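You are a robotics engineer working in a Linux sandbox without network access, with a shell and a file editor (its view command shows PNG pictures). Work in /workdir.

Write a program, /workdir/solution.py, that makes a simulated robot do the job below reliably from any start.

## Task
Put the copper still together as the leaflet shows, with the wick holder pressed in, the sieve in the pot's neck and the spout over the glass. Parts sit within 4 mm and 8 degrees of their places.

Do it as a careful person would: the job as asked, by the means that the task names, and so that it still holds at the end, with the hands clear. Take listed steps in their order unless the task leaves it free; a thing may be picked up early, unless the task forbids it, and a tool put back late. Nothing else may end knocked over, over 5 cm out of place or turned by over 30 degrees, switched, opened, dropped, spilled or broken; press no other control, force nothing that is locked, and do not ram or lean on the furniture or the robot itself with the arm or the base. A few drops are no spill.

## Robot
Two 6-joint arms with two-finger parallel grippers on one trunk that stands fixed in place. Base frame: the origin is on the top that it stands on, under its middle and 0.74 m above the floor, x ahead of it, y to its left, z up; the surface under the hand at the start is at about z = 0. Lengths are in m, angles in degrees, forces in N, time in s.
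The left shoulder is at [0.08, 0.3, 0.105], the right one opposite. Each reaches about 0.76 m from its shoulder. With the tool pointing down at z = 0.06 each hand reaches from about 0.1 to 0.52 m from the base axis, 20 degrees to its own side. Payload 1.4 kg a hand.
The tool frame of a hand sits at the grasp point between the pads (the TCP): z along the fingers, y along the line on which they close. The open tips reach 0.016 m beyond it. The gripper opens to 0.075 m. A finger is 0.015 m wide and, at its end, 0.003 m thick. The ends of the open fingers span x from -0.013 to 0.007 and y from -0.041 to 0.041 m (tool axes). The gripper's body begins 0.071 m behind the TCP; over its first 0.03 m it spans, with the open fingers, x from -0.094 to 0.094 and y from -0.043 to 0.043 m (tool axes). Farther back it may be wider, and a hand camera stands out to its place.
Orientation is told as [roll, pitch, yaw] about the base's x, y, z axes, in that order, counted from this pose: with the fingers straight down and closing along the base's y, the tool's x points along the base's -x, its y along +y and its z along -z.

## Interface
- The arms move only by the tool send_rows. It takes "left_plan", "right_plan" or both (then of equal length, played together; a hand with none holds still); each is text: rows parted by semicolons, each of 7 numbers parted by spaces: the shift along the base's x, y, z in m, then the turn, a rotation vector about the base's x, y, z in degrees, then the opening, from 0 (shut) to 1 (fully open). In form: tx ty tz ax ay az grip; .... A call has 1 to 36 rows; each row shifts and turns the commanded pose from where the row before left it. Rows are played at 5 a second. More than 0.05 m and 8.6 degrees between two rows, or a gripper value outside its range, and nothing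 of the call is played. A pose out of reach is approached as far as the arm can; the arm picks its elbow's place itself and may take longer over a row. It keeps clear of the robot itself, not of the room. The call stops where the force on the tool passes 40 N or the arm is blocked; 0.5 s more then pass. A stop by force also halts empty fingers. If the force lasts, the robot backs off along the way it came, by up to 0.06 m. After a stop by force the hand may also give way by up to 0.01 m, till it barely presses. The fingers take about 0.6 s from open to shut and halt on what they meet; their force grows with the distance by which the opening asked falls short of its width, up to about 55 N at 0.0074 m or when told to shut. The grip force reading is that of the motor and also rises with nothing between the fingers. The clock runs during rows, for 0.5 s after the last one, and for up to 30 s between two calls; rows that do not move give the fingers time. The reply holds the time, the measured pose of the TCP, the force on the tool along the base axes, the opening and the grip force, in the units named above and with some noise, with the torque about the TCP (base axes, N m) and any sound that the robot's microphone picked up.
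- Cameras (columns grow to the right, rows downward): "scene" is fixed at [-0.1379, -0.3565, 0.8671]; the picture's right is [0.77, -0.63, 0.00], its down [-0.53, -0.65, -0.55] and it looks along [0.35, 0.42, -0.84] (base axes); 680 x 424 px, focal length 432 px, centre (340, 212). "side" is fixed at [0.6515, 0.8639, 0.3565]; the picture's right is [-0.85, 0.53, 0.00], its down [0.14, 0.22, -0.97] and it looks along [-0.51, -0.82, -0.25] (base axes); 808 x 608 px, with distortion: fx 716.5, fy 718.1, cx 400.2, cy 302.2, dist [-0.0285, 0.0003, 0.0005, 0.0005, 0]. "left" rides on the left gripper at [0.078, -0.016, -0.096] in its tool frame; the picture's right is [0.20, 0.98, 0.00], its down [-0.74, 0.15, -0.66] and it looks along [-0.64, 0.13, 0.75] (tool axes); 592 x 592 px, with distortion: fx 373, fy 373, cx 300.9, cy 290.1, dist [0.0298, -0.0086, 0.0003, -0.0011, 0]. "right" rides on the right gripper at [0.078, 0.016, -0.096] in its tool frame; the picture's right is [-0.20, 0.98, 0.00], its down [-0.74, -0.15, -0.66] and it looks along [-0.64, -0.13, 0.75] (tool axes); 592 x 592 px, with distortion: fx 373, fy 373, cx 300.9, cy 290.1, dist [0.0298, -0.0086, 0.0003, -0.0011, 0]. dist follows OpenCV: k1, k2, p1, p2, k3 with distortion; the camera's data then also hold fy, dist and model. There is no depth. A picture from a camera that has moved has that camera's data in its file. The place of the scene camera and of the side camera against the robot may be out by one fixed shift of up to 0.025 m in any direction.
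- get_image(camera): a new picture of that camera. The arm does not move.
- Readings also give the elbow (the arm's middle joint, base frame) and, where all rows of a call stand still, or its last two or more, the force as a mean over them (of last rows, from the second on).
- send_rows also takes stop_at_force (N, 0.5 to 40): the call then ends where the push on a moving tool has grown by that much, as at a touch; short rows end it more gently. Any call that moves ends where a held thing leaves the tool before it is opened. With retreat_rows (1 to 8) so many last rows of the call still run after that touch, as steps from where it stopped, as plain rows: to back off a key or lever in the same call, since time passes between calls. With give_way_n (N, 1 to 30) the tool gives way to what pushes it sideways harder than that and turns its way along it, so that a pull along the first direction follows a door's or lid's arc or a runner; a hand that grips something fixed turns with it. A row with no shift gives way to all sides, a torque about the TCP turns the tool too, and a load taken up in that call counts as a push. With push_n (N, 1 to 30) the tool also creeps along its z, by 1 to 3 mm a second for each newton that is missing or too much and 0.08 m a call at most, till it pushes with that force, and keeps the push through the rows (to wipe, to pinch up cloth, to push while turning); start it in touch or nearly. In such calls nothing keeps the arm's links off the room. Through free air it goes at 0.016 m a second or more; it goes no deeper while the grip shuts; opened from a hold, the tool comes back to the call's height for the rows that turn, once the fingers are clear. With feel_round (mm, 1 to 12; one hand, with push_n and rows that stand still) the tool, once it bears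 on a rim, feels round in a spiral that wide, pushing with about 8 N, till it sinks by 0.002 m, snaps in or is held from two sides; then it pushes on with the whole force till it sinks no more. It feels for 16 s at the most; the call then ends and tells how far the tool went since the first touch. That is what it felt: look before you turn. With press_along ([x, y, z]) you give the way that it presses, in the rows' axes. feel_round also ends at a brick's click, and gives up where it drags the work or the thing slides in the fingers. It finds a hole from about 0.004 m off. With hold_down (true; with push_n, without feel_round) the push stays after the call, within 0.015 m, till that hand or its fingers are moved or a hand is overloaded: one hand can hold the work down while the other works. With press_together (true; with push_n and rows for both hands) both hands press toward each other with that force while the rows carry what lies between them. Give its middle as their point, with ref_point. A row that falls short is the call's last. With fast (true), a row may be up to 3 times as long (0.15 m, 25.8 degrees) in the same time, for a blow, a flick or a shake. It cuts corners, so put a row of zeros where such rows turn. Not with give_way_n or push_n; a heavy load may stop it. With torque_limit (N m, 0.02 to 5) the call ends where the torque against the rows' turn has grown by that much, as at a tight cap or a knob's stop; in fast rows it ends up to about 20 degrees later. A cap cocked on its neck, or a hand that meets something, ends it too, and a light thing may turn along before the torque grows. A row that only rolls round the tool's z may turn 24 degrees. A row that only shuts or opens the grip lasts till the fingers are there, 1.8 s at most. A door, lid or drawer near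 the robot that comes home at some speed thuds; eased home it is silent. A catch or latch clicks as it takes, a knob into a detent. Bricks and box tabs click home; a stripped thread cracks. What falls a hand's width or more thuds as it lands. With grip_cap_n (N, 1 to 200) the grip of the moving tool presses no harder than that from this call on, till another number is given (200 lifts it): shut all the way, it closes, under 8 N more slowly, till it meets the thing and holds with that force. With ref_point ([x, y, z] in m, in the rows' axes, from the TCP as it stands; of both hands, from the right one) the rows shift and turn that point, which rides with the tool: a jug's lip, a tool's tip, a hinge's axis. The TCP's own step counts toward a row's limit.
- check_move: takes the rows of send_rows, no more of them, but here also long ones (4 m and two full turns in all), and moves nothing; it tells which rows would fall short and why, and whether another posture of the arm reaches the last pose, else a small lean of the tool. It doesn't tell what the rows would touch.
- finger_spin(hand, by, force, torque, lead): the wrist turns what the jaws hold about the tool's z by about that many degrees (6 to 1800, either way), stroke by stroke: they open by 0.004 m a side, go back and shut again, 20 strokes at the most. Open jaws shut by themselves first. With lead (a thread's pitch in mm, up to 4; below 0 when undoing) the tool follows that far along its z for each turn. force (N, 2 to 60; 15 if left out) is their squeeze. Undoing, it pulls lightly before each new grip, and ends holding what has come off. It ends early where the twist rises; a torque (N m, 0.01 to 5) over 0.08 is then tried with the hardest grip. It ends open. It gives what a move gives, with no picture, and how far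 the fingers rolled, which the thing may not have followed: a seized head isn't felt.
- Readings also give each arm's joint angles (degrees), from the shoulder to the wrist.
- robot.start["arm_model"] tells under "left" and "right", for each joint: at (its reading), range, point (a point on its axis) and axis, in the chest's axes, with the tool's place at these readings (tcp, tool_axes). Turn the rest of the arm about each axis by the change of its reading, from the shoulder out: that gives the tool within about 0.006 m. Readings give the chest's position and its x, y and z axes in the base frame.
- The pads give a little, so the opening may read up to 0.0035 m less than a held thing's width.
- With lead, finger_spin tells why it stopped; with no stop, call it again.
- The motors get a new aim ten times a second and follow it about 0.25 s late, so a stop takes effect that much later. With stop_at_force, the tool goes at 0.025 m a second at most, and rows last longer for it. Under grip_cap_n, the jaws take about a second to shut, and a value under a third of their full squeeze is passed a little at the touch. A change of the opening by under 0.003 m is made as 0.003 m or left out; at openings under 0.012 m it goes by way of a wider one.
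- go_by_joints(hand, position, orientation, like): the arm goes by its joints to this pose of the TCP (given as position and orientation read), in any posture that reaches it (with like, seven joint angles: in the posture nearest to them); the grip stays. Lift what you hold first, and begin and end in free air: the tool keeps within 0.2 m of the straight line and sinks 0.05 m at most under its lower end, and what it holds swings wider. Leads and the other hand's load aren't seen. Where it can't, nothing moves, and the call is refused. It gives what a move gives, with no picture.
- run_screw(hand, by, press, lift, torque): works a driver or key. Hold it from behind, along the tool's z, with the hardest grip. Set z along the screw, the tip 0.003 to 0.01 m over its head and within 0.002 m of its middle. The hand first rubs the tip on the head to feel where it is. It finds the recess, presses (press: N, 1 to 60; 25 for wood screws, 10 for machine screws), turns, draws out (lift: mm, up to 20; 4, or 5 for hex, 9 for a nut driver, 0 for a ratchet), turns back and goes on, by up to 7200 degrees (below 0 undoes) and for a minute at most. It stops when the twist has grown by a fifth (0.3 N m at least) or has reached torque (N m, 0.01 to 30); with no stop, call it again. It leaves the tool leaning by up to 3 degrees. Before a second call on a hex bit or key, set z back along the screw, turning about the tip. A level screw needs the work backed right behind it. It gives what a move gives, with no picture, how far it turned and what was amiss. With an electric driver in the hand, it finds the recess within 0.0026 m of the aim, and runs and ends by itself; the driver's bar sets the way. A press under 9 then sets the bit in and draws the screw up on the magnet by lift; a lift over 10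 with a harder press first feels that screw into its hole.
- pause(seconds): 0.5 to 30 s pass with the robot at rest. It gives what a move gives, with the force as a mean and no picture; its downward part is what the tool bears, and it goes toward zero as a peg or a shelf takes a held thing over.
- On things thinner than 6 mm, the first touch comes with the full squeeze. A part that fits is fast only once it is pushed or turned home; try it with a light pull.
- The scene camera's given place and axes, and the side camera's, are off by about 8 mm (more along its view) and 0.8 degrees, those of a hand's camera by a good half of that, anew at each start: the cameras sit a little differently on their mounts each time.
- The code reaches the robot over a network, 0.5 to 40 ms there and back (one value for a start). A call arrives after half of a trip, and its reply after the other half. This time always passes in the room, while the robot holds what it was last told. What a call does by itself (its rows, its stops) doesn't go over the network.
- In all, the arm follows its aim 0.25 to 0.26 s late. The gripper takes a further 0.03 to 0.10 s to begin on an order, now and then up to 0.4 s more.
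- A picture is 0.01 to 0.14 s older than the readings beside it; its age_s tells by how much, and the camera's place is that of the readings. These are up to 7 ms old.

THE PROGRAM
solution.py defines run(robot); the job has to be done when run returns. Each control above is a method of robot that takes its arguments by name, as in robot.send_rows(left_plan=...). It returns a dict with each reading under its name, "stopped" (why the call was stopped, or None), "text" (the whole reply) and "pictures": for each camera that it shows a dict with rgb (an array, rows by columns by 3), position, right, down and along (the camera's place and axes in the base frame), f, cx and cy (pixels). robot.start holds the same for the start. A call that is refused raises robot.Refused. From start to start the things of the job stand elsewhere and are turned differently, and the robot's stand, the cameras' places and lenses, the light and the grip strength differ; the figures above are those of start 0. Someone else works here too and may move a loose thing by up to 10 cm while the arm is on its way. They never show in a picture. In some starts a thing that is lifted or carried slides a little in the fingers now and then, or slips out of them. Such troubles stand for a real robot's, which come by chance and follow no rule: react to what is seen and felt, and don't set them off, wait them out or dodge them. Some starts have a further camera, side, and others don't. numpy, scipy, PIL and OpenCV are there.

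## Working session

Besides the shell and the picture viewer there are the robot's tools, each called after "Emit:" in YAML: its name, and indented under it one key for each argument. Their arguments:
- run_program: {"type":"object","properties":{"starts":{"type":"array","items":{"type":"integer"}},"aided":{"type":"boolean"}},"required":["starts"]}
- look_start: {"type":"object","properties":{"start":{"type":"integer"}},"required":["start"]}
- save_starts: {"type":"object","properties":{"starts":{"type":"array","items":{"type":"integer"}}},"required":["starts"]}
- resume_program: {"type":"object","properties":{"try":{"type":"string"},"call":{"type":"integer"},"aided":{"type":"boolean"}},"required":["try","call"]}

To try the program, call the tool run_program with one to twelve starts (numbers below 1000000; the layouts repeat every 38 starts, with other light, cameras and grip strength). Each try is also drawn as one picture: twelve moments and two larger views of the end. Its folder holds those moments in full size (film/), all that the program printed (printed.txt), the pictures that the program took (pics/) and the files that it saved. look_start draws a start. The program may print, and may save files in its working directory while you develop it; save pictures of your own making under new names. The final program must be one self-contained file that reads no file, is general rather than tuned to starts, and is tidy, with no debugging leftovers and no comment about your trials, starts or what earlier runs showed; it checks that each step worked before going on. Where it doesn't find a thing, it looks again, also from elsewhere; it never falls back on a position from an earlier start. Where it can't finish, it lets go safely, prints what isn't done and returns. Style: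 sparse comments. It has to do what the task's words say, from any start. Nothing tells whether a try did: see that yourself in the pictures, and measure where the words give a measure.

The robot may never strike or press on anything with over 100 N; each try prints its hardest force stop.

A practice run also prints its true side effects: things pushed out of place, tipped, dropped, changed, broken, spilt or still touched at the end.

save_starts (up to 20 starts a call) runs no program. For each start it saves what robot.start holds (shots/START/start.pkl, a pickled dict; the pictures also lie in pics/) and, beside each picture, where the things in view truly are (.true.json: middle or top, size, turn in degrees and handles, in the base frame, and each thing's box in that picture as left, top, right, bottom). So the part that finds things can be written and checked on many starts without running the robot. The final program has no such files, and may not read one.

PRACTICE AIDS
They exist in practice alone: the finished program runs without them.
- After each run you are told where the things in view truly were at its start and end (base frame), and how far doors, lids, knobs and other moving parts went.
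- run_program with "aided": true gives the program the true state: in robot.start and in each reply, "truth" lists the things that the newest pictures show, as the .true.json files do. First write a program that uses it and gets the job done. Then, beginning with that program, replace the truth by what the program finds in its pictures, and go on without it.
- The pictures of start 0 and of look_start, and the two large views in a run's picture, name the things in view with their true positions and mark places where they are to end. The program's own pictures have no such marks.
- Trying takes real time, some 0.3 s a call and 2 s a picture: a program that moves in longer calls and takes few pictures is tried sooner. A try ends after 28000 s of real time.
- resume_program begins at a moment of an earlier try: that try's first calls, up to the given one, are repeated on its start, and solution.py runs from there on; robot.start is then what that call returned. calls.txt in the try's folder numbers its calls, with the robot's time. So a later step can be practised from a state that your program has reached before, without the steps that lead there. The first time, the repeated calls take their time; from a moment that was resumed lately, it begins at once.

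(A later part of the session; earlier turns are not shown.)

```bash
cd /workdir; cat src/i_job.py
```

```text
from h_plan import *


# ---------------------------------------------------------------- the job

PARKS = DEG * np.array([[turn, -20, 75, 65, 0, 0] for turn in (-70, -35, 0, 35, 70)])
LET_GO = np.r_[[1.5 * MM] * 2, 3 * MM, [2.5 * DEG] * 3]
FEET = {'trivet': LEGS, 'pail': [(0, 0, 0), (25, 0, 0)], 'pipe': [(0, 0, 81), (130, 0, 0)]}
PROBES = MM * np.array([(0, 0, 0), (0, 0, 0), (0, 0, 0), (2, 0, 0), (-2, 0, 0), (0, 2, 0), (0, -2, 0)])
SLIDE = [0.25 * MM, 1.5 * MM, 0.5 * MM]
CELLS = np.mgrid[-0.14:0.67:0.04, -0.82:0.83:0.04, 0.02:0.03].reshape(3, -1).T


def feet(name):
    return np.array(FEET.get(name, [(0, 0, 0)])) * MM


def apart(A, B):
    """How much two poses differ, as a length: a degree counts as half a millimetre."""
    return norm(offset(A, B) / [1, 1, 1, 35, 35, 35])


class Job(Driver):
    def __init__(self, robot):
        super().__init__(robot, World())
        self.done, self.shunned, self.unloaded = [], {name: [] for name in PARTS}, {}
        self.strikes, self.unfound, self.pressed, self.stow = Counter(), set(), False, False

    def play(self, arm, postures, gap=None, **options):
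        stopped, name = super().play(arm, postures, gap, **options), arm.load
        if name and (arm.gap < 2 * MM or 'left the tool' in str(stopped)):
            self.drop(arm)
            raise Trouble(f'the {name} has slipped out of the hand')
        return stopped

    # ------------------------------------------------------------ looking

    def look(self, arm):
        """Takes a picture in, and forgets the things that are not where they were."""
        world = self.world
        shot = self.robot.get_image(camera=arm.hand)['pictures'][arm.hand]
        sure = [name for name in FIXTURES if world.proof.get(name, 0) > 0.75]
        sight = Sight(world, arm, shot, self.done)
        matches = sight.absorb([name for name in SHAPES if name not in self.done + sure])
        for name, match in matches.items():
            if match.score > 0.5 or name in sure or world.holder(name):
                self.strikes[name] = 0
            elif match.score < 0.15 and match.shown > 0.6 and match.area > (800 if name in self.done else 250):
                self.strikes[name] += 1
                if self.strikes[name] > (2 if name in self.done else 0):
                    self.forget(name)
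        return matches

    def forget(self, name):
        self.world.forget(name)
        self.strikes[name] = 0
        if name in self.done:
            del self.done[self.done.index(name):]

    def view(self, points, weights, spans):
        """Looks at the points with the free arm that can do it best. Returns that arm, or None."""
        world = self.world
        options = [(*choose_view(world, arm, points, weights, spans, self.rng), arm)
                   for arm in world.arms.values() if not arm.load]
        worth, q, arm = max(options, key=lambda option: option[0])
        try:
            if worth > 0:
                self.go(arm, q, FULL)
                self.look(arm)
                return arm
        except Trouble as trouble:
            print(trouble)
        return None

    def inspect(self, name, span=0.2, about=None):
        """Looks at the thing, or at what lies close about these points of it. Returns the arm that did, or None."""
        points = SHAPES[name].balls[:, :3]
        points = points[::7] if about is None else points[cKDTree(about).query(points)[0] < 0.02]
        points, ones = apply(self.world.where(name), points), np.ones(len(points))
        for stretch in (1, 1.3, 1.8):
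            if arm := self.view(points, ones, ones * stretch * max(span, 1.8 * SHAPES[name].radius)):
                return arm
        return None

    def find(self, needed, doubted):
        """Looks over the table, and closely at whatever hints at a thing, till all are known and the doubted ones clearly."""
        world, spans, unseen = self.world, np.array([[0.36], [0.2]]) + 0 * CELLS[:, 0], np.ones((2, len(CELLS)))

        def around(point, width):
            return np.exp(-(norm((CELLS - point)[:, :2]) / width) ** 2)

        for count in range(90):
            missing = [name for name in SHAPES if name not in world.poses]
            if count == 50:
                self.unfound.update(missing)
            missing = [name for name in missing if name in needed or name not in self.unfound]
            hints = sum(around(world.centre(name), 0.03) for name in doubted if world.proof.get(name, 1) < 0.55) * unseen[1]
            if not missing and (hints.max() < 0.1 or count > 50):
                return
            hints += sum(around(world.clues[name], 0.03) for name in missing if name in world.clues) * unseen[1]
            likely = sum(0.03 + around(world.last_seen[name], 0.15) if name in world.last_seen else 1 for name in missing)
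            weights = unseen * [[1], [0.04]] * likely * world.on_table(CELLS) + [[0], [25]] * hints
            weights *= world.gaps(CELLS, 0, PARTS, table=False) > -5 * MM
            some = weights > 1e-4 * weights.max()
            arm = self.view(CELLS[some.nonzero()[1]], weights[some], spans[some]) if some.any() else None
            if arm:
                camera = arm.tool() @ arm.lens()
                shown = quality(camera, CELLS, spans) * unhidden(world, arm, camera[:3, 3], CELLS + 0.02 * UP)
                unseen *= 1 - 0.85 * shown
            unseen *= np.where(weights == weights.max(), 0.8, 1)
        raise Lost(f'cannot find the {" and the ".join(missing)}')

    def unsettle(self, arm, doubt):
        """The load may have slid down or swung between the pads."""
        shifts = np.r_[SLIDE[0] * np.eye(3), SLIDE[1] * arm.tool()[2:3, :3] * [1, 0, 1]]
        self.world.shake(arm.load, 5 * MM * UP, doubt * shifts, doubt * DEG * np.diag([1.2, 2, 1.2]))

    def watch(self, arm, doubt=0.25):
        """Looks at how the load lies in the hand. Returns whether that could be told."""
        for scale in (1, 8):
            self.unsettle(arm, scale * doubt)
            score = self.look(arm).get(arm.load, Match()).score
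            if score > 0.55:
                break
        return score > 0.35

    # ------------------------------------------------------------ single moves

    def make_way(self, arm, postures):
        """Parks the other arm clear of these postures."""
        other = self.world.other(arm)
        points, radii = arm.balls(postures, FULL)
        spots, sizes = other.balls(PARKS, FULL)
        worth = np.minimum([separation(points, radii, spot, sizes).min() for spot in spots], 0.12)
        worth += 3 * self.world.clearance(other, PARKS, FULL, alone=True) - 0.03 * travel(PARKS, other.q)
        if travel(PARKS[worth.argmax()], other.q) > 0.02:
            self.go(other, PARKS[worth.argmax()])

    def withdraw(self, arm, gap):
        self.grip(arm, gap)
        self.reach(arm, arm.tool() @ shift(-BACK * UP), 0.25)

    def pick(self, name, move):
        """Takes the part up, unless it turns out to lie elsewhere."""
        world, arm, planned = self.world, move.arm, self.world.where(name)
        grip = inv(planned) @ move.take

        def target(back):
            if name not in world.poses:
                raise Trouble(f'the {name} has gone')
            T = world.where(name)
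            T = turned_like(name, T, planned) @ grip
            if apart(move.take, T) > 7 * MM:
                raise Trouble(f'the {name} lies elsewhere')
            return T @ shift(-back * UP)

        q = arm.solve(move.take @ shift(-np.array([0.12, 0.095, 0.07, BACK])[:, None] * UP))
        self.make_way(arm, q)
        for outlook in q[:3][(room(q[:3]) > 2 * DEG) & (world.clearance(arm, q[:3], FULL) > 0.015)][:1]:
            self.go(arm, outlook, FULL)
            self.look(arm)
        self.go(arm, arm.solve(target(BACK)), move.gap)
        self.look(arm)
        if world.clearance(arm, arm.solve(np.array([target(0), target(BACK / 2)])), move.gap, [name], tips=2.5).min() < -4 * MM:
            raise Trouble(f'something is in the way of the {name}')
        self.settle(arm, target(BACK - 5 * MM), np.zeros((1, 3)), 1.5 * MM)
        self.shunned[name].append(inv(unrolled(name, planned)) @ move.take)
        try:
            self.reach(arm, target(6 * MM), 0.2)
            self.look(arm)
            self.settle(arm, target(0), [move.depth * UP], 0.9 * MM)
            self.grip(arm, 0, grip_cap_n=30 if name == 'glass' else 200)
            if arm.gap < 2 * MM or abs(arm.gap + MM - move.width) > (8 if name == 'wick' else 5) * MM:
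                world.put(name, world.where(name), 3 * LET_GO)
                raise Trouble(f'the fingers missed the {name}')
        except Trouble:
            self.withdraw(arm, move.gap)
            raise
        taken = arm.tool()
        self.load(arm, name)
        self.reach(arm, shift(LIFT * UP) @ taken, 0.15)
        if not self.watch(arm):
            self.reach(arm, taken, 0.1, free=False)
            self.release(arm, move.gap)
            raise Trouble(f'the {name} is not held well')
        self.shunned[name].pop()

    def load(self, arm, name):
        self.world.put(name, inv(arm.tool()) @ self.world.where(name), np.repeat([SLIDE[2], 0.3 * DEG], 3), 1)
        self.world.shake(name, 5 * MM * UP, np.diag([0, 1.5 * MM, 0]), 1.5 * DEG * np.eye(3))
        arm.load, self.unloaded[arm.hand] = name, self.friction[arm.hand].terms[:, 0].copy()
        self.friction[arm.hand].reload()

    def unload(self, arm):
        world, name = self.world, arm.load
        T, arm.load, self.stow = world.where(name), None, False
        world.put(name, T, LET_GO, 0.6)
        world.last_seen[name] = world.centre(name)
        self.friction[arm.hand].reload(self.unloaded[arm.hand])
        return name

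    def release(self, arm, gap):
        self.unload(arm)
        self.withdraw(arm, gap)
        self.look(arm)

    def drop(self, arm):
        """The load is gone: into its seat if it was just above it, or else who knows where."""
        world, name = self.world, self.unload(arm)
        if SEATS[name][0] in (*self.done, 'board') and norm((world.where(name) - seat(world, name))[:2, 3]) < 0.015:
            world.put(name, turned_like(name, seat(world, name), world.where(name)), 3 * LET_GO, 0.6)
            self.reach(arm, arm.tool() @ shift(-BACK * UP), 0.25)
            self.inspect(name)
        else:
            self.forget(name)

    def lay(self, name, move):
        """Puts the part down on the table."""
        world, arm = self.world, move.arm

        def target(height):
            return shift((height - lowest(name, move.leave @ world.poses[name])) * UP) @ move.leave

        self.make_way(arm, arm.solve(target(LIFT)[None]))
        self.go(arm, arm.solve(target(LIFT)))
        planned = world.poses[name]
        self.watch(arm)
        if apart(planned, world.poses[name]) > 8 * MM:
            raise Trouble(f'the {name} has slid in the fingers')
        self.reach(arm, target(4 * MM), 0.2)
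        self.reach(arm, target(-MM), 0.06, free=False)
        self.release(arm, move.gap)

    def insert(self, name, move):
        """Lets the part down into its seat."""
        world, arm, depth = self.world, move.arm, SEATS[name][2] * MM

        def target(height, aside=np.zeros(3)):
            if SEATS[name][0] not in world.poses:
                raise Trouble(f'the {SEATS[name][0]} has gone')
            T = turned_like(name, seat(world, name), move.leave @ world.poses[name])
            return shift(height * UP + aside) @ T @ inv(world.poses[name])

        def hover(height, aside=np.zeros(3)):
            self.settle(arm, target(height, aside), apply(world.poses[name], feet(name)), 0.65 * MM)

        def height():
            return (apply(world.where(name), feet(name)) - apply(seat(world, name), feet(name)))[:, 2].max()

        def watch(doubt=0.25):
            self.stow = not self.watch(arm, doubt)
            if self.stow:
                raise Trouble(f'cannot tell how the {name} lies in the hand')
            if apart(move.leave, target(0)) > 12 * MM:
                raise Trouble(f'the {name} has slid in the fingers')

        self.make_way(arm, arm.solve(target(headroom(name))[None]))
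        self.go(arm, arm.solve(target(headroom(name) + 0.015)))
        clear, spotter = arm.tool(), None
        watch()
        try:
            if headroom(name) > depth:
                hover(headroom(name) + 4 * MM)
                watch()
            for count, aside in enumerate(PROBES):
                self.reach(arm, target(depth + 4 * MM), 0.15)
                watch()
                if spotter:
                    self.look(spotter)
                elif count or name == 'pipe':
                    spotter = self.inspect(name, about=feet(name))
                hover(depth + 1.5 * MM, aside)
                self.reach(arm, target(max(depth - 7 * MM, -2 * MM), aside), 0.04, free=False)
                world.loosen(arm.hand, ARM_DOUBT[18:])
                watch(0.5)
                if spotter:
                    self.look(spotter)
                if height() < max(depth - 4 * MM, 0.55 * depth):
                    break
            else:
                self.stow = True
                raise Trouble(f'the {name} does not go in')
        except Trouble:
            if arm.load:
                self.reach(arm, shift((clear - arm.tool())[2, 3] * UP) @ arm.tool(), 0.15, free=False)
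            raise
        for lower in (2 * MM, 6 * MM):
            if height() > MM:
                self.reach(arm, shift(-(height() + lower) * UP) @ arm.tool(), 0.08, free=False)
        self.release(arm, move.gap)

    def press(self, name):
        """Pushes the part home with a fingertip on either side of its middle."""
        world = self.world
        arm, frame = plan_press(world, name)

        def target(height):
            if not self.seated(name, PROUD, 2):
                raise Trouble(f'the {name} is not in its seat')
            return shift(apply(world.where(name), [0, 0, COLLAR]) + height * UP) @ frame

        self.make_way(arm, arm.solve(target(BACK)[None]))
        self.go(arm, arm.solve(target(BACK)), STRADDLE)
        self.look(arm)
        self.reach(arm, target(0.012), 0.2)
        self.look(arm)
        self.settle(arm, target(2 * MM), [0.015 * UP], 0.8 * MM)
        above, idle, force, push = arm.tool(), np.array(self.reply[arm.hand + '_contact_force']), np.zeros(3), PUSH
        for _ in range(12):
            step = np.clip((force - push * UP) / 1500, -0.012, 0.012) - 0.001 * UP
            self.play(arm, arm.solve(shift(np.linspace(0, step, 4)[[1, 2, 3, 3]]) @ arm.tool(self.aimed(arm))))
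            force = np.array(self.reply[arm.hand + '_contact_force']) - idle
            if 'snap' in self.reply['text']:
                push = min(push, max(force[2] + 8, 20))
            if force[2] > push - 2:
                self.pressed = True
                break
        self.reach(arm, above, 0.1, free=False)
        self.reach(arm, shift(BACK * UP) @ above, 0.2)
        world.loosen(name, LET_GO)
        self.look(arm)
        self.pressed = self.pressed and self.seated(name)

    # ------------------------------------------------------------ the steps in their order

    def seated(self, name, proud=0.0, slack=1.0):
        world = self.world
        if not {name, SEATS[name][0], *(['coil'] if name == 'pipe' else [])} <= set(world.poses) or world.holder(name):
            return False
        T = turned_like(name, seat(world, name), world.where(name))
        marks = [CUP] if name == 'coil' else feet(name) if name in FEET else [SHAPES[name].centre]
        miss = apply(world.where(name), marks) - apply(T, marks)
        miss[:, 2] -= np.clip(miss[:, 2], 0, proud)
        return norm(miss).max() < 3 * MM * slack and norm(offset(T, world.where(name))[3:]) < 6 * DEG * slack + 10 * proud

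    def accept(self, name):
        T = turned_like(name, seat(self.world, name), self.world.where(name))
        self.world.assume(name, T, [0.5 * MM, 0.5 * MM, 0.3 * MM, *[0.012 if name == 'coil' else 0.005] * 2, 1])
        self.done.append(name)

    def advance(self, name):
        """Takes one step for the sake of this part."""
        world, proud = self.world, PROUD if name == 'wick' and not self.pressed else 0
        self.find([name, *FIXTURES], [name] if name not in world.poses or not self.seated(name, proud, 6) else [])
        if not set(earlier(name)) <= set(self.done):
            return
        for span in (0.2, 0.17, 0.25):
            if name == 'pail' and name in world.poses and not world.spout_seen and not world.holder(name):
                self.inspect(name, span, SHAPES[name].solids[1].path[1:])
                self.stow = not world.spout_seen
        for span in (0.18, 0.24):
            if self.seated(name, proud, 6) and not self.seated(name, proud):
                world.loosen(name, LET_GO)
                self.inspect(name, span)
        if self.seated(name, proud) and proud:
            self.press(name)
        elif self.seated(name, slack=1.3):
            self.accept(name)
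        elif name in world.poses and set(earlier(name)) <= set(self.done):
            self.shift(next_move(world, name, self.shunned, self.stow))

    def shift(self, move):
        if not move.arm.load:
            self.pick(move.name, move)
        elif move.lay_by:
            self.lay(move.name, move)
        else:
            self.insert(move.name, move)

    def review(self):
        """Looks the finished still over; a part that is out of its seat has to be done again."""
        for name in ('dome', 'pail', 'trivet'):
            if name in self.done:
                self.inspect(name, 0.3)
        self.done = list(takewhile(lambda name: self.seated(name, slack=2), self.done))

    def assemble(self):
        if not self.world.poses:
            for arm in self.world.arms.values():
                self.glide(arm, [DEG * np.array([0, 15, 70, 70, 0, 0]), REST])
            self.find(FIXTURES, list(SHAPES))
        effort = Counter()
        while todo := [name for name in PARTS if name not in self.done]:
            effort[todo[0]] += 1
            if effort[todo[0]] > 45:
                raise Lost(f'gave up on the {todo[0]}')
            try:
                self.advance(todo[0])
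                if len(self.done) == len(PARTS):
                    self.review()
            except Trouble as trouble:
                print(trouble)
                effort[todo[0]] += 2

    def work(self):
        try:
            self.assemble()
        except (Trouble, Lost) as trouble:
            print(trouble)
        for arm in list(self.world.arms.values()) * 3:
            try:
                if arm.load:
                    self.shift(next_move(self.world, arm.load, self.shunned, True))
                self.make_way(self.world.other(arm), self.world.other(arm).q[None])
            except Trouble as trouble:
                print(trouble)
        todo = [name for name in PARTS if name not in self.done]
        print(f'not in place: {", ".join(todo)}' if todo else 'the still is put together')


def run(robot):
    Job(robot).work()
```

```bash
cd /workdir; cat dev/wrap.py dev/sm.py dev/jlabel.py; cat solution.py
```

```text
"""Development only: runs the job with a log, snapshots and errors against the truth."""
import os; os.environ.setdefault('OPENBLAS_NUM_THREADS','1')
from truth import *
import still,pickle,time,traceback,functools,resource,glob,builtins
cv2.setNumThreads(1)
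np.set_printoptions(precision=1,suppress=True,linewidth=250)
LOG=[None]
def log(*a):
    LOG[0]=LOG[0] or open('log.txt','a')
    builtins.print(*a,file=LOG[0],flush=True)
def say(*a): log('!!',*a)
still.print=say
class Spy:
    def __init__(s,robot): s.r=robot; s.start=robot.start; s.Refused=robot.Refused; s.n=0; s.pics=0; s.truth=robot.start.get('truth'); s.t=0; s.known={}
    def __getattr__(s,k):
        f=getattr(s.r,k)
        def call(**kw):
            s.n+=1; r=f(**kw)
            if k=='get_image': s.pics+=1; s.truth=r.get('truth'); s.shot=r['pictures'][kw['camera']]; s.known.update({NAMES[t['name']]:t for t in s.truth or [] if t['name'] in NAMES})
            else:
                s.t=r.get('t',s.t)
                if r.get('stopped'): log('   STOP',r['stopped'])
                extra=[l for l in r['text'].split('\n') if 'sound' in l or 'heard' in l]
                if extra: log('   SOUND',extra)
            return r
        return call
def mid(n): return np.array([{'pail':.013,'pipe':.065}.get(n,0),0,(SHAPES[n].high[2])/2])
def errors(w,truth,names):
    out=[]
    for t in truth or []:
        n=NAMES.get(t['name'])
        if n in names and n in w.poses and n!='leaflet':
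            T=w.where(n); out.append('%s%s/%.1f(%.1f)'%(n[:4],(1e3*(apply(T,mid(n))-t['centre'])).round(1),tilt(T)/DEG,t['tilt']))
    return ' '.join(out)
class Logged(Job):
    focus=None
    def __getstate__(s): return {k:v for k,v in s.__dict__.items() if k not in('robot','reply')}
    def look(s,arm,*a,**k):
        w=s.world; before=pickle.dumps(w); t=time.process_time(); known=set(w.poses)
        m=super().look(arm,*a,**k); r=s.robot
        os.makedirs('looks',exist_ok=True)
        pickle.dump(dict(before=before,after=pickle.dumps(w),hand=arm.hand,done=list(s.done),truth=r.truth,call=r.n,shot={k:v for k,v in r.shot.items() if k!='rgb'}),open('looks/%03d.pkl'%r.pics,'wb'))
        names=[s.focus,SEATS[s.focus][0]] if s.focus else list(set(w.poses)-known)
        log('  pic',r.pics,'c%d'%r.n,arm.hand[0],'%.1fs'%(time.process_time()-t),' '.join('%s:%.2f/%d'%(n[:4],m[n].score,m[n].area) for n in m if n in names or (m[n].score<.5 and m[n].area>100)),'|',errors(w,r.truth,names))
        return m
    def advance(s,name,*a):
        s.focus=name; os.makedirs('snaps',exist_ok=True); pickle.dump(s,open('snaps/%04d_%s.pkl'%(s.robot.n,name),'wb'))
        log('ADVANCE',name,'call',s.robot.n,'t %.0f'%s.robot.t,'cpu %.0f'%time.process_time()); return super().advance(name,*a)
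def traced(name):
    f=getattr(Job,name)
    def g(s,*a,**k):
        log(' ',name,*[x if isinstance(x,str) else x.hand if isinstance(x,Arm) else '' for x in a]); return f(s,*a,**k)
    setattr(Logged,name,g)
for n in('pick','lay','insert','release','inspect','press','drop','review','forget'):
    if hasattr(Job,n): traced(n)
_plan=still.next_move
def plan(world,name,*a):
    t=time.process_time(); m=_plan(world,name,*a)
    log('  plan',m.name,m.arm.hand,'w %.0f gap %.0f d %.0f'%(m.width*1e3,m.gap*1e3,m.depth*1e3),'lay' if m.lay_by else 'seat','lean',None if m.take is None else round(180-tilt(m.take)/DEG),round(180-tilt(m.leave)/DEG),'%.1fs'%(time.process_time()-t)); return m
still.next_move=plan
def finish(job):
    w=job.world; pickle.dump(job,open('end.pkl','wb'))
    print('t %.0f calls %d pics %d cpu %.0f MB %d'%(job.robot.t,job.robot.n,job.robot.pics,time.process_time(),resource.getrusage(0).ru_maxrss/1e3),'todo',[n for n in PARTS if n not in job.done][:3])
def align(w,tr):
    n=[k for k in tr if k in w.poses and k!='leaflet']; A=np.array([apply(w.where(k),mid(k)) for k in n]); B=np.array([tr[k]['centre'] for k in n])
    R=Rotation.align_vectors((B-B.mean(0))*[1,1,0],(A-A.mean(0))*[1,1,0])[0]; E=R.apply(A-A.mean(0))-(B-B.mean(0))
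    return ' '.join('%s %.0f/%.0f'%(k[:4],1e3*norm(e),tilt(w.where(k))/DEG-tr[k]['tilt']) for k,e in zip(n,E) if norm(e)>.0025 or abs(tilt(w.where(k))/DEG-tr[k]['tilt'])>5)
def survey(robot):
    spy=Spy(robot); job=Logged(spy)
    try:
        for arm in job.world.arms.values(): job.glide(arm,[DEG*np.array([0,15,70,70,0,0]),REST])
        job.find(FIXTURES,list(SHAPES))
    except Exception: log(traceback.format_exc()); print(traceback.format_exc()[-300:])
    print('off:',align(job.world,spy.known),'weak',{k:round(v,2) for k,v in job.world.proof.items() if v<.55}); finish(job)
def run(robot,snap=None):
    spy=Spy(robot)
    if snap:
        job=pickle.load(open(snap,'rb')); job.robot=spy; job.reply=robot.start
    else: job=Logged(spy)
    try: job.work()
    except Exception: log(traceback.format_exc()); print(traceback.format_exc()[-400:])
    finish(job)
class Aided(Logged):
    """Seeded with the fitted layout; loose things follow the truth."""
    def seed(s):
        k=int(os.getcwd().split('start')[-1])%38; w=s.world
        for n,T in pickle.load(open('/workdir/data/poses.pkl','rb'))[k].items():
            w.put(n,T,[.001,.001,2e-4,.002,.002,.004] if abs(T[2,2])>.999 else [.001,.001,.0007,.05,.05,.05]); w.proof[n]=.9
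        w.loosen('leaflet',[.002,.002,.002,.01,.01,.01])
    def look(s,arm,*a,**k):
        w=s.world; r=s.robot; f=r.get_image; reply=f(camera=arm.hand); r.get_image=lambda camera:reply
        for t in r.truth or []:
            n=NAMES.get(t['name'])
            if n not in PARTS: continue
            off=9 if n not in w.poses else norm(apply(w.where(n),mid(n))-t['centre'])
            if w.holder(n):
                if off>.02:
                    log('   DROPPED',n,errors(w,[t],[n])); w.holder(n).load=None; del w.poses[n]; off=9
                else: w.loosen(n,IN_HAND*(.2+off/.002))
            if not w.holder(n) and (off>.008 or abs(tilt(w.where(n))/DEG-t['tilt'])>15):
                log('   TRUTH',n,errors(w,[t],[n])); T=from_truth(t,{'coil':270}.get(n,180))
                if n in w.poses and abs(tilt(w.where(n))/DEG-t['tilt'])<3 and n not in FOLDS and t['tilt']>3: T=shift(t['centre']-apply(w.where(n),mid(n)))@w.where(n)
                w.put(n,T,[.001,.001,.0007,.05,.05,.05])
            elif off>.0015 and not w.holder(n): w.loosen(n,LET_GO*.5)
            measure(w,n,t); w.proof[n]=.9
        absorb=Sight.absorb; Sight.absorb=lambda x,search:absorb(x,[]); forget=World.forget; World.forget=lambda *a:0; done=s.done
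        try: return super().look(arm,*a,**k)
        finally: del r.get_image; Sight.absorb=absorb; World.forget=forget; s.done=done
    def watch(s,arm,doubt=0.25*IN_HAND):
        n=arm.load; s.world.loosen(n,doubt); s.look(arm)
        if not arm.load: s.friction[arm.hand].reload(s.unloaded[arm.hand]); raise Trouble(f'the {n} is not in the hand')
        return True
def measure(w,n,t):
    """Kalman update with the true centre, tilt and heading."""
    up=t['tilt']<4; a=w.holder(n)
    def h():
        T=w.where(n); v=list(apply(T,mid(n))-t['centre'])+(list(T[:2,2]) if up else [tilt(T)-t['tilt']*DEG])
        if n in FOLDS and up:
            per=2*np.pi/FOLDS[n]; v.append((heading(T)-t['yaw']*DEG+per/2)%per-per/2)
        return np.array(v)
    sd=np.r_[[.0007]*3,[max(t['tilt'],.7)*DEG]*2 if up else [.8*DEG],[1*DEG]*(n in FOLDS and up)]
    st=w.state(); h0=h(); idx=np.r_[w.slots[n],w.slots[a.hand] if a else []].astype(int); J=np.zeros((len(h0),len(w.cov)))
    for i in idx:
        x=np.zeros(len(w.cov)); x[i]=1e-6; w.restore(st,x); J[:,i]=(h()-h0)/1e-6
    K=w.cov@J.T@np.linalg.inv(J@w.cov@J.T+np.diag(sd**2)); w.restore(st,-K@h0); c=w.cov-K@J@w.cov; w.cov=(c+c.T)/2
def aided(robot,snap=None,skip=()):
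    spy=Spy(robot)
    if snap: job=pickle.load(open(snap,'rb')); job.robot=spy; job.reply=robot.start
    else: job=Aided(spy)
    try:
        if not snap:
            job.seed()
            for arm in job.world.arms.values(): job.glide(arm,[DEG*np.array([0,15,70,70,0,0]),REST])
            for arm in job.world.arms.values():
                P=apply(job.world.where('board'),[[0,0,.02],[.13,0,.07],[.2,0,.02]]); 
                for sp in(.36,.22):
                    q=choose_view(job.world,arm,P,np.ones(3),np.full(3,sp),job.rng)[1]
                    if q is not None: job.go(arm,q); job.look(arm)
                job.go(arm,REST)
        job.work()
    except Exception: log(traceback.format_exc()); print(traceback.format_exc()[-400:])
    finish(job)
"""sm.py RUNGLOB: one line for each run: steps with their picture counts, and troubles"""
import sys,glob,re,itertools
for d in sorted(glob.glob('/workdir/runs/'+sys.argv[1])):
    out=[]; cur=None; n=0; part=None
    def flush():
        global n
        if cur and n>{'P':5,'I':5,'L':2,'X':3,'S':0,'?':0}[cur]: out.append('%s%s%d'%((part or '')[:4],cur,n))
        n=0
    cur='S'
    for l in open(d+'/log.txt'):
        w=l.split()
        if not w: continue
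        if w[0]=='pic': n+=1
        elif w[0]=='ADVANCE': flush(); part=w[1]; cur='S'
        elif w[0] in('pick','insert','lay','press','inspect','review'):
            flush(); cur={'pick':'P','insert':'I','lay':'L','press':'X'}.get(w[0],'?')
            if w[0]=='lay': out.append('lay')
        elif w[0]=='forget': out.append('-'+w[1][:4])
        elif w[0]=='!!': out.append('['+re.sub(r'\bthe ','',l[3:].strip())[:34]+']')
        elif w[0]=='Traceback': out.append('CRASH')
    flush(); print(d.split('start')[-1],' '.join(k if (c:=len(list(g)))==1 else '%s*%d'%(k,c) for k,g in itertools.groupby(out)))
"""jlabel.py RUNGLOB...: labels for the pictures of job runs"""
from label import *
import rv,wrap
from wrap import mid
def frac(s,n):
    a,b=support(s,[n]).get(n,(0,0)); return a,b
def one(d,k,F=None):
    l,w,s=rv.load(d,k); names=[n for n in w.poses if s.in_view(n)]; still.LABEL_TRUST=TRUST; sup={}; ign=[]; tr={NAMES[t['name']]:t for t in l['truth'] or [] if t['name'] in NAMES}
    for n in names:
        a,b=frac(s,n)
        if b<8: continue
        st=w.state(); doubt=np.zeros(len(w.cov)); doubt[w.slots[n]]=[.001]*3+[.003 if n in FIXTURES else .02]*3
        if b>25 and a<.6*b:
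            s.fit([n],[(4,2),(4,1.2)],np.diag(doubt**2)); a2,b2=frac(s,n)
            if a2-.15*b2>a-.15*b+1: a,b=a2,b2
            else: w.restore(st); s.aim()
        sup[n]=(a,b); bad=b>40 and a/b<LIMIT.get(n,.17)
        if n in tr and n!='leaflet':
            t=tr[n]; T=w.where(n); e=apply(T,mid(n))-t['centre']
            bad|=(norm(e)>OFF and a<.4*b) or abs(tilt(T)/DEG-t['tilt'])>10
        if bad:
            ign.append((w.centre(n),SHAPES[n].radius*1.2,n))
            if n in tr and n!='leaflet': ign.append((tr[n]['centre'],SHAPES[n].radius*1.2,n))
    ign+=[(t['centre'],max(t['size'])*.7,n) for n,t in tr.items() if n not in w.poses]
    lab=render(s,[(c,r) for c,r,n in ign if n not in FIXTURES])
    for n in {n for _,_,n in ign if n in FIXTURES}:
        m=((OWNER[np.minimum(lab,len(OWNER)-1)]==NUMBER[n])&(lab<255)).astype('u1'); e=cv2.morphologyEx(m,cv2.MORPH_GRADIENT,np.ones((13,13),'u1'))>0
        lab[e&((m>0)|(lab==0))]=255
    a,b=np.sum(list(sup.values())+[(0,1)],0)
    return train.pack(s.rgb[:,:,::-1],lab,qa=a/b if b>60 else .5,sup=sup,file=(d,k),bad=sorted({n for _,_,n in ign}),load=s.arm.load)
TRUST=float(os.environ.get('TRUST',0)); OFF=float(os.environ.get('OFF',.004)); LIMIT={'glass':.1,'leaflet':.1,'board':.12}
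if __name__=='__main__':
    for g in sys.argv[1:]:
        for d in sorted(glob.glob('/workdir/runs/'+g)):
            out='/workdir/data/j%s.pkl'%d.split('/')[-1]; t=time.process_time()
            if os.path.exists(out): continue
            D=[one(d,k) for k in range(1,len(glob.glob(d+'/looks/*'))+1)]
            pickle.dump(D,open(out,'wb')); import collections
            print(d[-12:],len(D),'qa %.2f'%np.median([x['qa'] for x in D]),dict(collections.Counter(n for x in D for n in x['bad'])),'%.0fs'%(time.process_time()-t),flush=True)
import sys; sys.path.insert(0,'/workdir/dev')
from wrap import run
```

```bash
cd /workdir/dev; python3 cal.py ../data/ema.pkl ../data/w.pkl 0.7; cd ..; python3 build.py; cat build.py; cat dev/hog.py; cat dev/cal.py; ls -la data | head -80; df -h /workdir | tail -1
```

```text
"""Concatenates src/*.py into one file."""
import glob,re,sys,os
def source(upto=None):
    out=[]
    for f in sorted(glob.glob('/workdir/src/[a-z]_*.py')):
        if upto and os.path.basename(f)[0]>upto: break
        out.append(re.sub(r'^from [a-z]_\w+ import \*\n+','',open(f).read()).rstrip('\n'))
    return '\n\n\n'.join(out)+'\n'
if __name__=='__main__':
    open(sys.argv[1] if len(sys.argv)>1 else '/workdir/dev/still.py','w').write(source())
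"""hog.py WORKER [START]: trains the shared weights; ../tmp/lr.txt holds 'lr first last' (linear decay between those steps)"""
from train import *
k=int(sys.argv[1]); os.nice(19); SH='/workdir/tmp/shared.f32'; sizes=[(a+1,b) for a,b in shapes()]; ends=np.cumsum([a*b for a,b in sizes])
if len(sys.argv)>2: np.concatenate([w.ravel() for w in pickle.load(open(sys.argv[2],'rb'))]+[[0]]).astype(F).tofile(SH)
mem=np.asarray(np.memmap(SH,F,'r+')); W=[mem[e-a*b:e].reshape(a,b) for (a,b),e in zip(sizes,ends)]
rng=np.random.default_rng(); have={}; M=[0*w for w in W]; S=[0*w for w in W]; E=[w.copy() for w in W]; it=0; run=[]
while True:
    if it%500==0:
        files=sorted(glob.glob('/workdir/data/s[0-9]*.pkl')+glob.glob('/workdir/data/j0*.pkl'))
        if set(files)!=set(have):
            have={f:have.get(f) or pickle.load(open(f,'rb')) for f in files}; D=[d for f in files for d in have[f]]
            feeds=[(Feed(D,rng,160),4),(Feed(D,rng,192),3),(Feed(D,rng,160),4),(Feed(D,rng,320),1)]; print(len(D),'pictures',flush=True)
    if it%50==0: lr,first,last=map(float,open('/workdir/tmp/lr.txt').read().split())
    if mem[-1]>=last: break
    it+=1; mem[-1]+=1; G=None; C=[w.copy() for w in W]
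    for feed,count in feeds:
        loss,g=grads(C,*feed.batch(count),rng); run.append(loss); G=g if G is None else [a+b for a,b in zip(G,g)]
    gn=np.sqrt(sum((g*g).sum() for g in G)); ref=gn if it==1 else .98*ref+.02*min(gn,2*ref); G=[g*F(min(1,1.5*ref/gn)) for g in G]
    a=F(lr*min(1,it/60)*min(1,(last-mem[-1])/(last-first)+.01))
    for i,(w,g,m,s) in enumerate(zip(W,G,M,S)):
        m*=.93; m+=.07*g; s*=.99; s+=.01*g*g; ad=m/(np.sqrt(s/(1-.99**it))+1e-12)
        if i<len(W)-1: w[:-1]-=a*(ortho(.93*m[:-1]+.07*g[:-1])*F(max(1,w.shape[1]/w.shape[0])**.5)+.012*w[:-1]); w[-1]-=.3*a*ad[-1]
        else: w-=.4*a*ad
        E[i]+=.005*(w-E[i])
    if it%500==0 and k==0: pickle.dump(E,open('/workdir/data/ema.tmp','wb')); os.replace('/workdir/data/ema.tmp','/workdir/data/ema.pkl')
    if it%2000==0: print(int(mem[-1]),'%.4f'%np.mean(run),flush=True); run=[]
if k==0: pickle.dump(E,open('/workdir/data/ema.pkl','wb'))
"""cal.py IN OUT ALPHA: takes the training's class weights out of the last bias"""
from train import *
W=pickle.load(open(sys.argv[1],'rb')); W[-1][-1]-=float(sys.argv[3])*np.log(CW[:NC]); pickle.dump(W,open(sys.argv[2],'wb'))
total 350424
drwxr-xr-x  3 agent agent      4096 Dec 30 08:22 .
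drwxr-xr-x 10 agent agent      4096 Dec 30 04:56 ..
-rw-r--r--  1 agent agent  13716479 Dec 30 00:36 boot.pkl
-rw-r--r--  1 agent agent   1195490 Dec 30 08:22 ema.pkl
-rw-r--r--  1 agent agent    229654 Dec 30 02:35 fit38.pkl
-rw-r--r--  1 agent agent    237115 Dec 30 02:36 fit39.pkl
-rw-r--r--  1 agent agent    235555 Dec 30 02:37 fit40.pkl
-rw-r--r--  1 agent agent    238542 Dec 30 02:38 fit41.pkl
-rw-r--r--  1 agent agent    239530 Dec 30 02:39 fit42.pkl
-rw-r--r--  1 agent agent    219862 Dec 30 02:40 fit43.pkl
-rw-r--r--  1 agent agent    226077 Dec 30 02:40 fit44.pkl
-rw-r--r--  1 agent agent    241853 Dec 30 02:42 fit45.pkl
-rw-r--r--  1 agent agent    225894 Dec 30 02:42 fit46.pkl
-rw-r--r--  1 agent agent    238398 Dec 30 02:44 fit47.pkl
-rw-r--r--  1 agent agent    228912 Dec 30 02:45 fit48.pkl
-rw-r--r--  1 agent agent    239056 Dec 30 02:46 fit49.pkl
-rw-r--r--  1 agent agent    226782 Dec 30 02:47 fit50.pkl
-rw-r--r--  1 agent agent    231776 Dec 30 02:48 fit51.pkl
-rw-r--r--  1 agent agent    223801 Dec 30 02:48 fit52.pkl
-rw-r--r--  1 agent agent    231581 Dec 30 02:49 fit53.pkl
-rw-r--r--  1 agent agent    240313 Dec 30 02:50 fit54.pkl
-rw-r--r--  1 agent agent    220160 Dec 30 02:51 fit55.pkl
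-rw-r--r--  1 agent agent    225473 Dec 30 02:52 fit56.pkl
-rw-r--r--  1 agent agent    222513 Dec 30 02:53 fit57.pkl
-rw-r--r--  1 agent agent    233522 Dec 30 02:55 fit58.pkl
-rw-r--r--  1 agent agent    239813 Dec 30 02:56 fit59.pkl
-rw-r--r--  1 agent agent    246225 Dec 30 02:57 fit60.pkl
-rw-r--r--  1 agent agent    212103 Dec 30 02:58 fit61.pkl
-rw-r--r--  1 agent agent    219911 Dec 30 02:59 fit62.pkl
-rw-r--r--  1 agent agent    233081 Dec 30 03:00 fit63.pkl
-rw-r--r--  1 agent agent    223139 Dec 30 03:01 fit64.pkl
-rw-r--r--  1 agent agent    231516 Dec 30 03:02 fit65.pkl
-rw-r--r--  1 agent agent    231122 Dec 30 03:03 fit66.pkl
-rw-r--r--  1 agent agent    241030 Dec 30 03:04 fit67.pkl
-rw-r--r--  1 agent agent    227351 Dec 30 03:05 fit68.pkl
-rw-r--r--  1 agent agent    236915 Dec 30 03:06 fit69.pkl
-rw-r--r--  1 agent agent    234617 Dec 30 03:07 fit70.pkl
-rw-r--r--  1 agent agent    227259 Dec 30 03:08 fit71.pkl
-rw-r--r--  1 agent agent    232324 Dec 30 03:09 fit72.pkl
-rw-r--r--  1 agent agent    237402 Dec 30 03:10 fit73.pkl
-rw-r--r--  1 agent agent    227462 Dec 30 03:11 fit74.pkl
-rw-r--r--  1 agent agent    231579 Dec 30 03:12 fit75.pkl
-rw-r--r--  1 agent agent   9015530 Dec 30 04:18 j022_start39.pkl
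-rw-r--r--  1 agent agent  14605597 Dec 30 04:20 j022_start41.pkl
-rw-r--r--  1 agent agent   8327879 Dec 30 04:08 j023_start114.pkl
-rw-r--r--  1 agent agent   3816970 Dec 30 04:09 j023_start116.pkl
-rw-r--r--  1 agent agent  11062325 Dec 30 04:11 j023_start121.pkl
-rw-r--r--  1 agent agent  10162222 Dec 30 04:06 j023_start124.pkl
-rw-r--r--  1 agent agent   9029668 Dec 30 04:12 j023_start126.pkl
-rw-r--r--  1 agent agent   8185891 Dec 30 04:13 j023_start131.pkl
-rw-r--r--  1 agent agent   7960335 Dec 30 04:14 j023_start134.pkl
-rw-r--r--  1 agent agent   7228433 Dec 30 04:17 j023_start148.pkl
-rw-r--r--  1 agent agent  10262317 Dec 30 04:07 j023_start149.pkl
-rw-r--r--  1 agent agent     92510 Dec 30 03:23 poses.pkl
-rw-r--r--  1 agent agent 108473253 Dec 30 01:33 r1.pkl
-rw-r--r--  1 agent agent   3464233 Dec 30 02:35 s38.pkl
-rw-r--r--  1 agent agent   3451688 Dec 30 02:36 s39.pkl
-rw-r--r--  1 agent agent   3329484 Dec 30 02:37 s40.pkl
-rw-r--r--  1 agent agent   3148493 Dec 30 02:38 s41.pkl
-rw-r--r--  1 agent agent   3180686 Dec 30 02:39 s42.pkl
-rw-r--r--  1 agent agent   3047741 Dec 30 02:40 s43.pkl
-rw-r--r--  1 agent agent   3439550 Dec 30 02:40 s44.pkl
-rw-r--r--  1 agent agent   3409576 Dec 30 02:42 s45.pkl
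-rw-r--r--  1 agent agent   3488018 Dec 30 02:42 s46.pkl
-rw-r--r--  1 agent agent   2918133 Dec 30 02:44 s47.pkl
-rw-r--r--  1 agent agent   3170464 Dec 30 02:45 s48.pkl
-rw-r--r--  1 agent agent   3706818 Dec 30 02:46 s49.pkl
-rw-r--r--  1 agent agent   3169473 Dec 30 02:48 s52.pkl
-rw-r--r--  1 agent agent   3269239 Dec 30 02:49 s53.pkl
-rw-r--r--  1 agent agent   3209526 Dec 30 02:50 s54.pkl
-rw-r--r--  1 agent agent   3073842 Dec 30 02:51 s55.pkl
-rw-r--r--  1 agent agent   3373336 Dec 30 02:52 s56.pkl
-rw-r--r--  1 agent agent   3431745 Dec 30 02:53 s57.pkl
-rw-r--r--  1 agent agent   3242248 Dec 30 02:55 s58.pkl
-rw-r--r--  1 agent agent   3489003 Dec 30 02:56 s59.pkl
-rw-r--r--  1 agent agent   3471748 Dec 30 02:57 s60.pkl
-rw-r--r--  1 agent agent   3073536 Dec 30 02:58 s61.pkl
-rw-r--r--  1 agent agent   3202770 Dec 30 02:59 s62.pkl
-rw-r--r--  1 agent agent   3318021 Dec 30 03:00 s63.pkl
/dev/vda        252G  6.4G   75G   8% /
```

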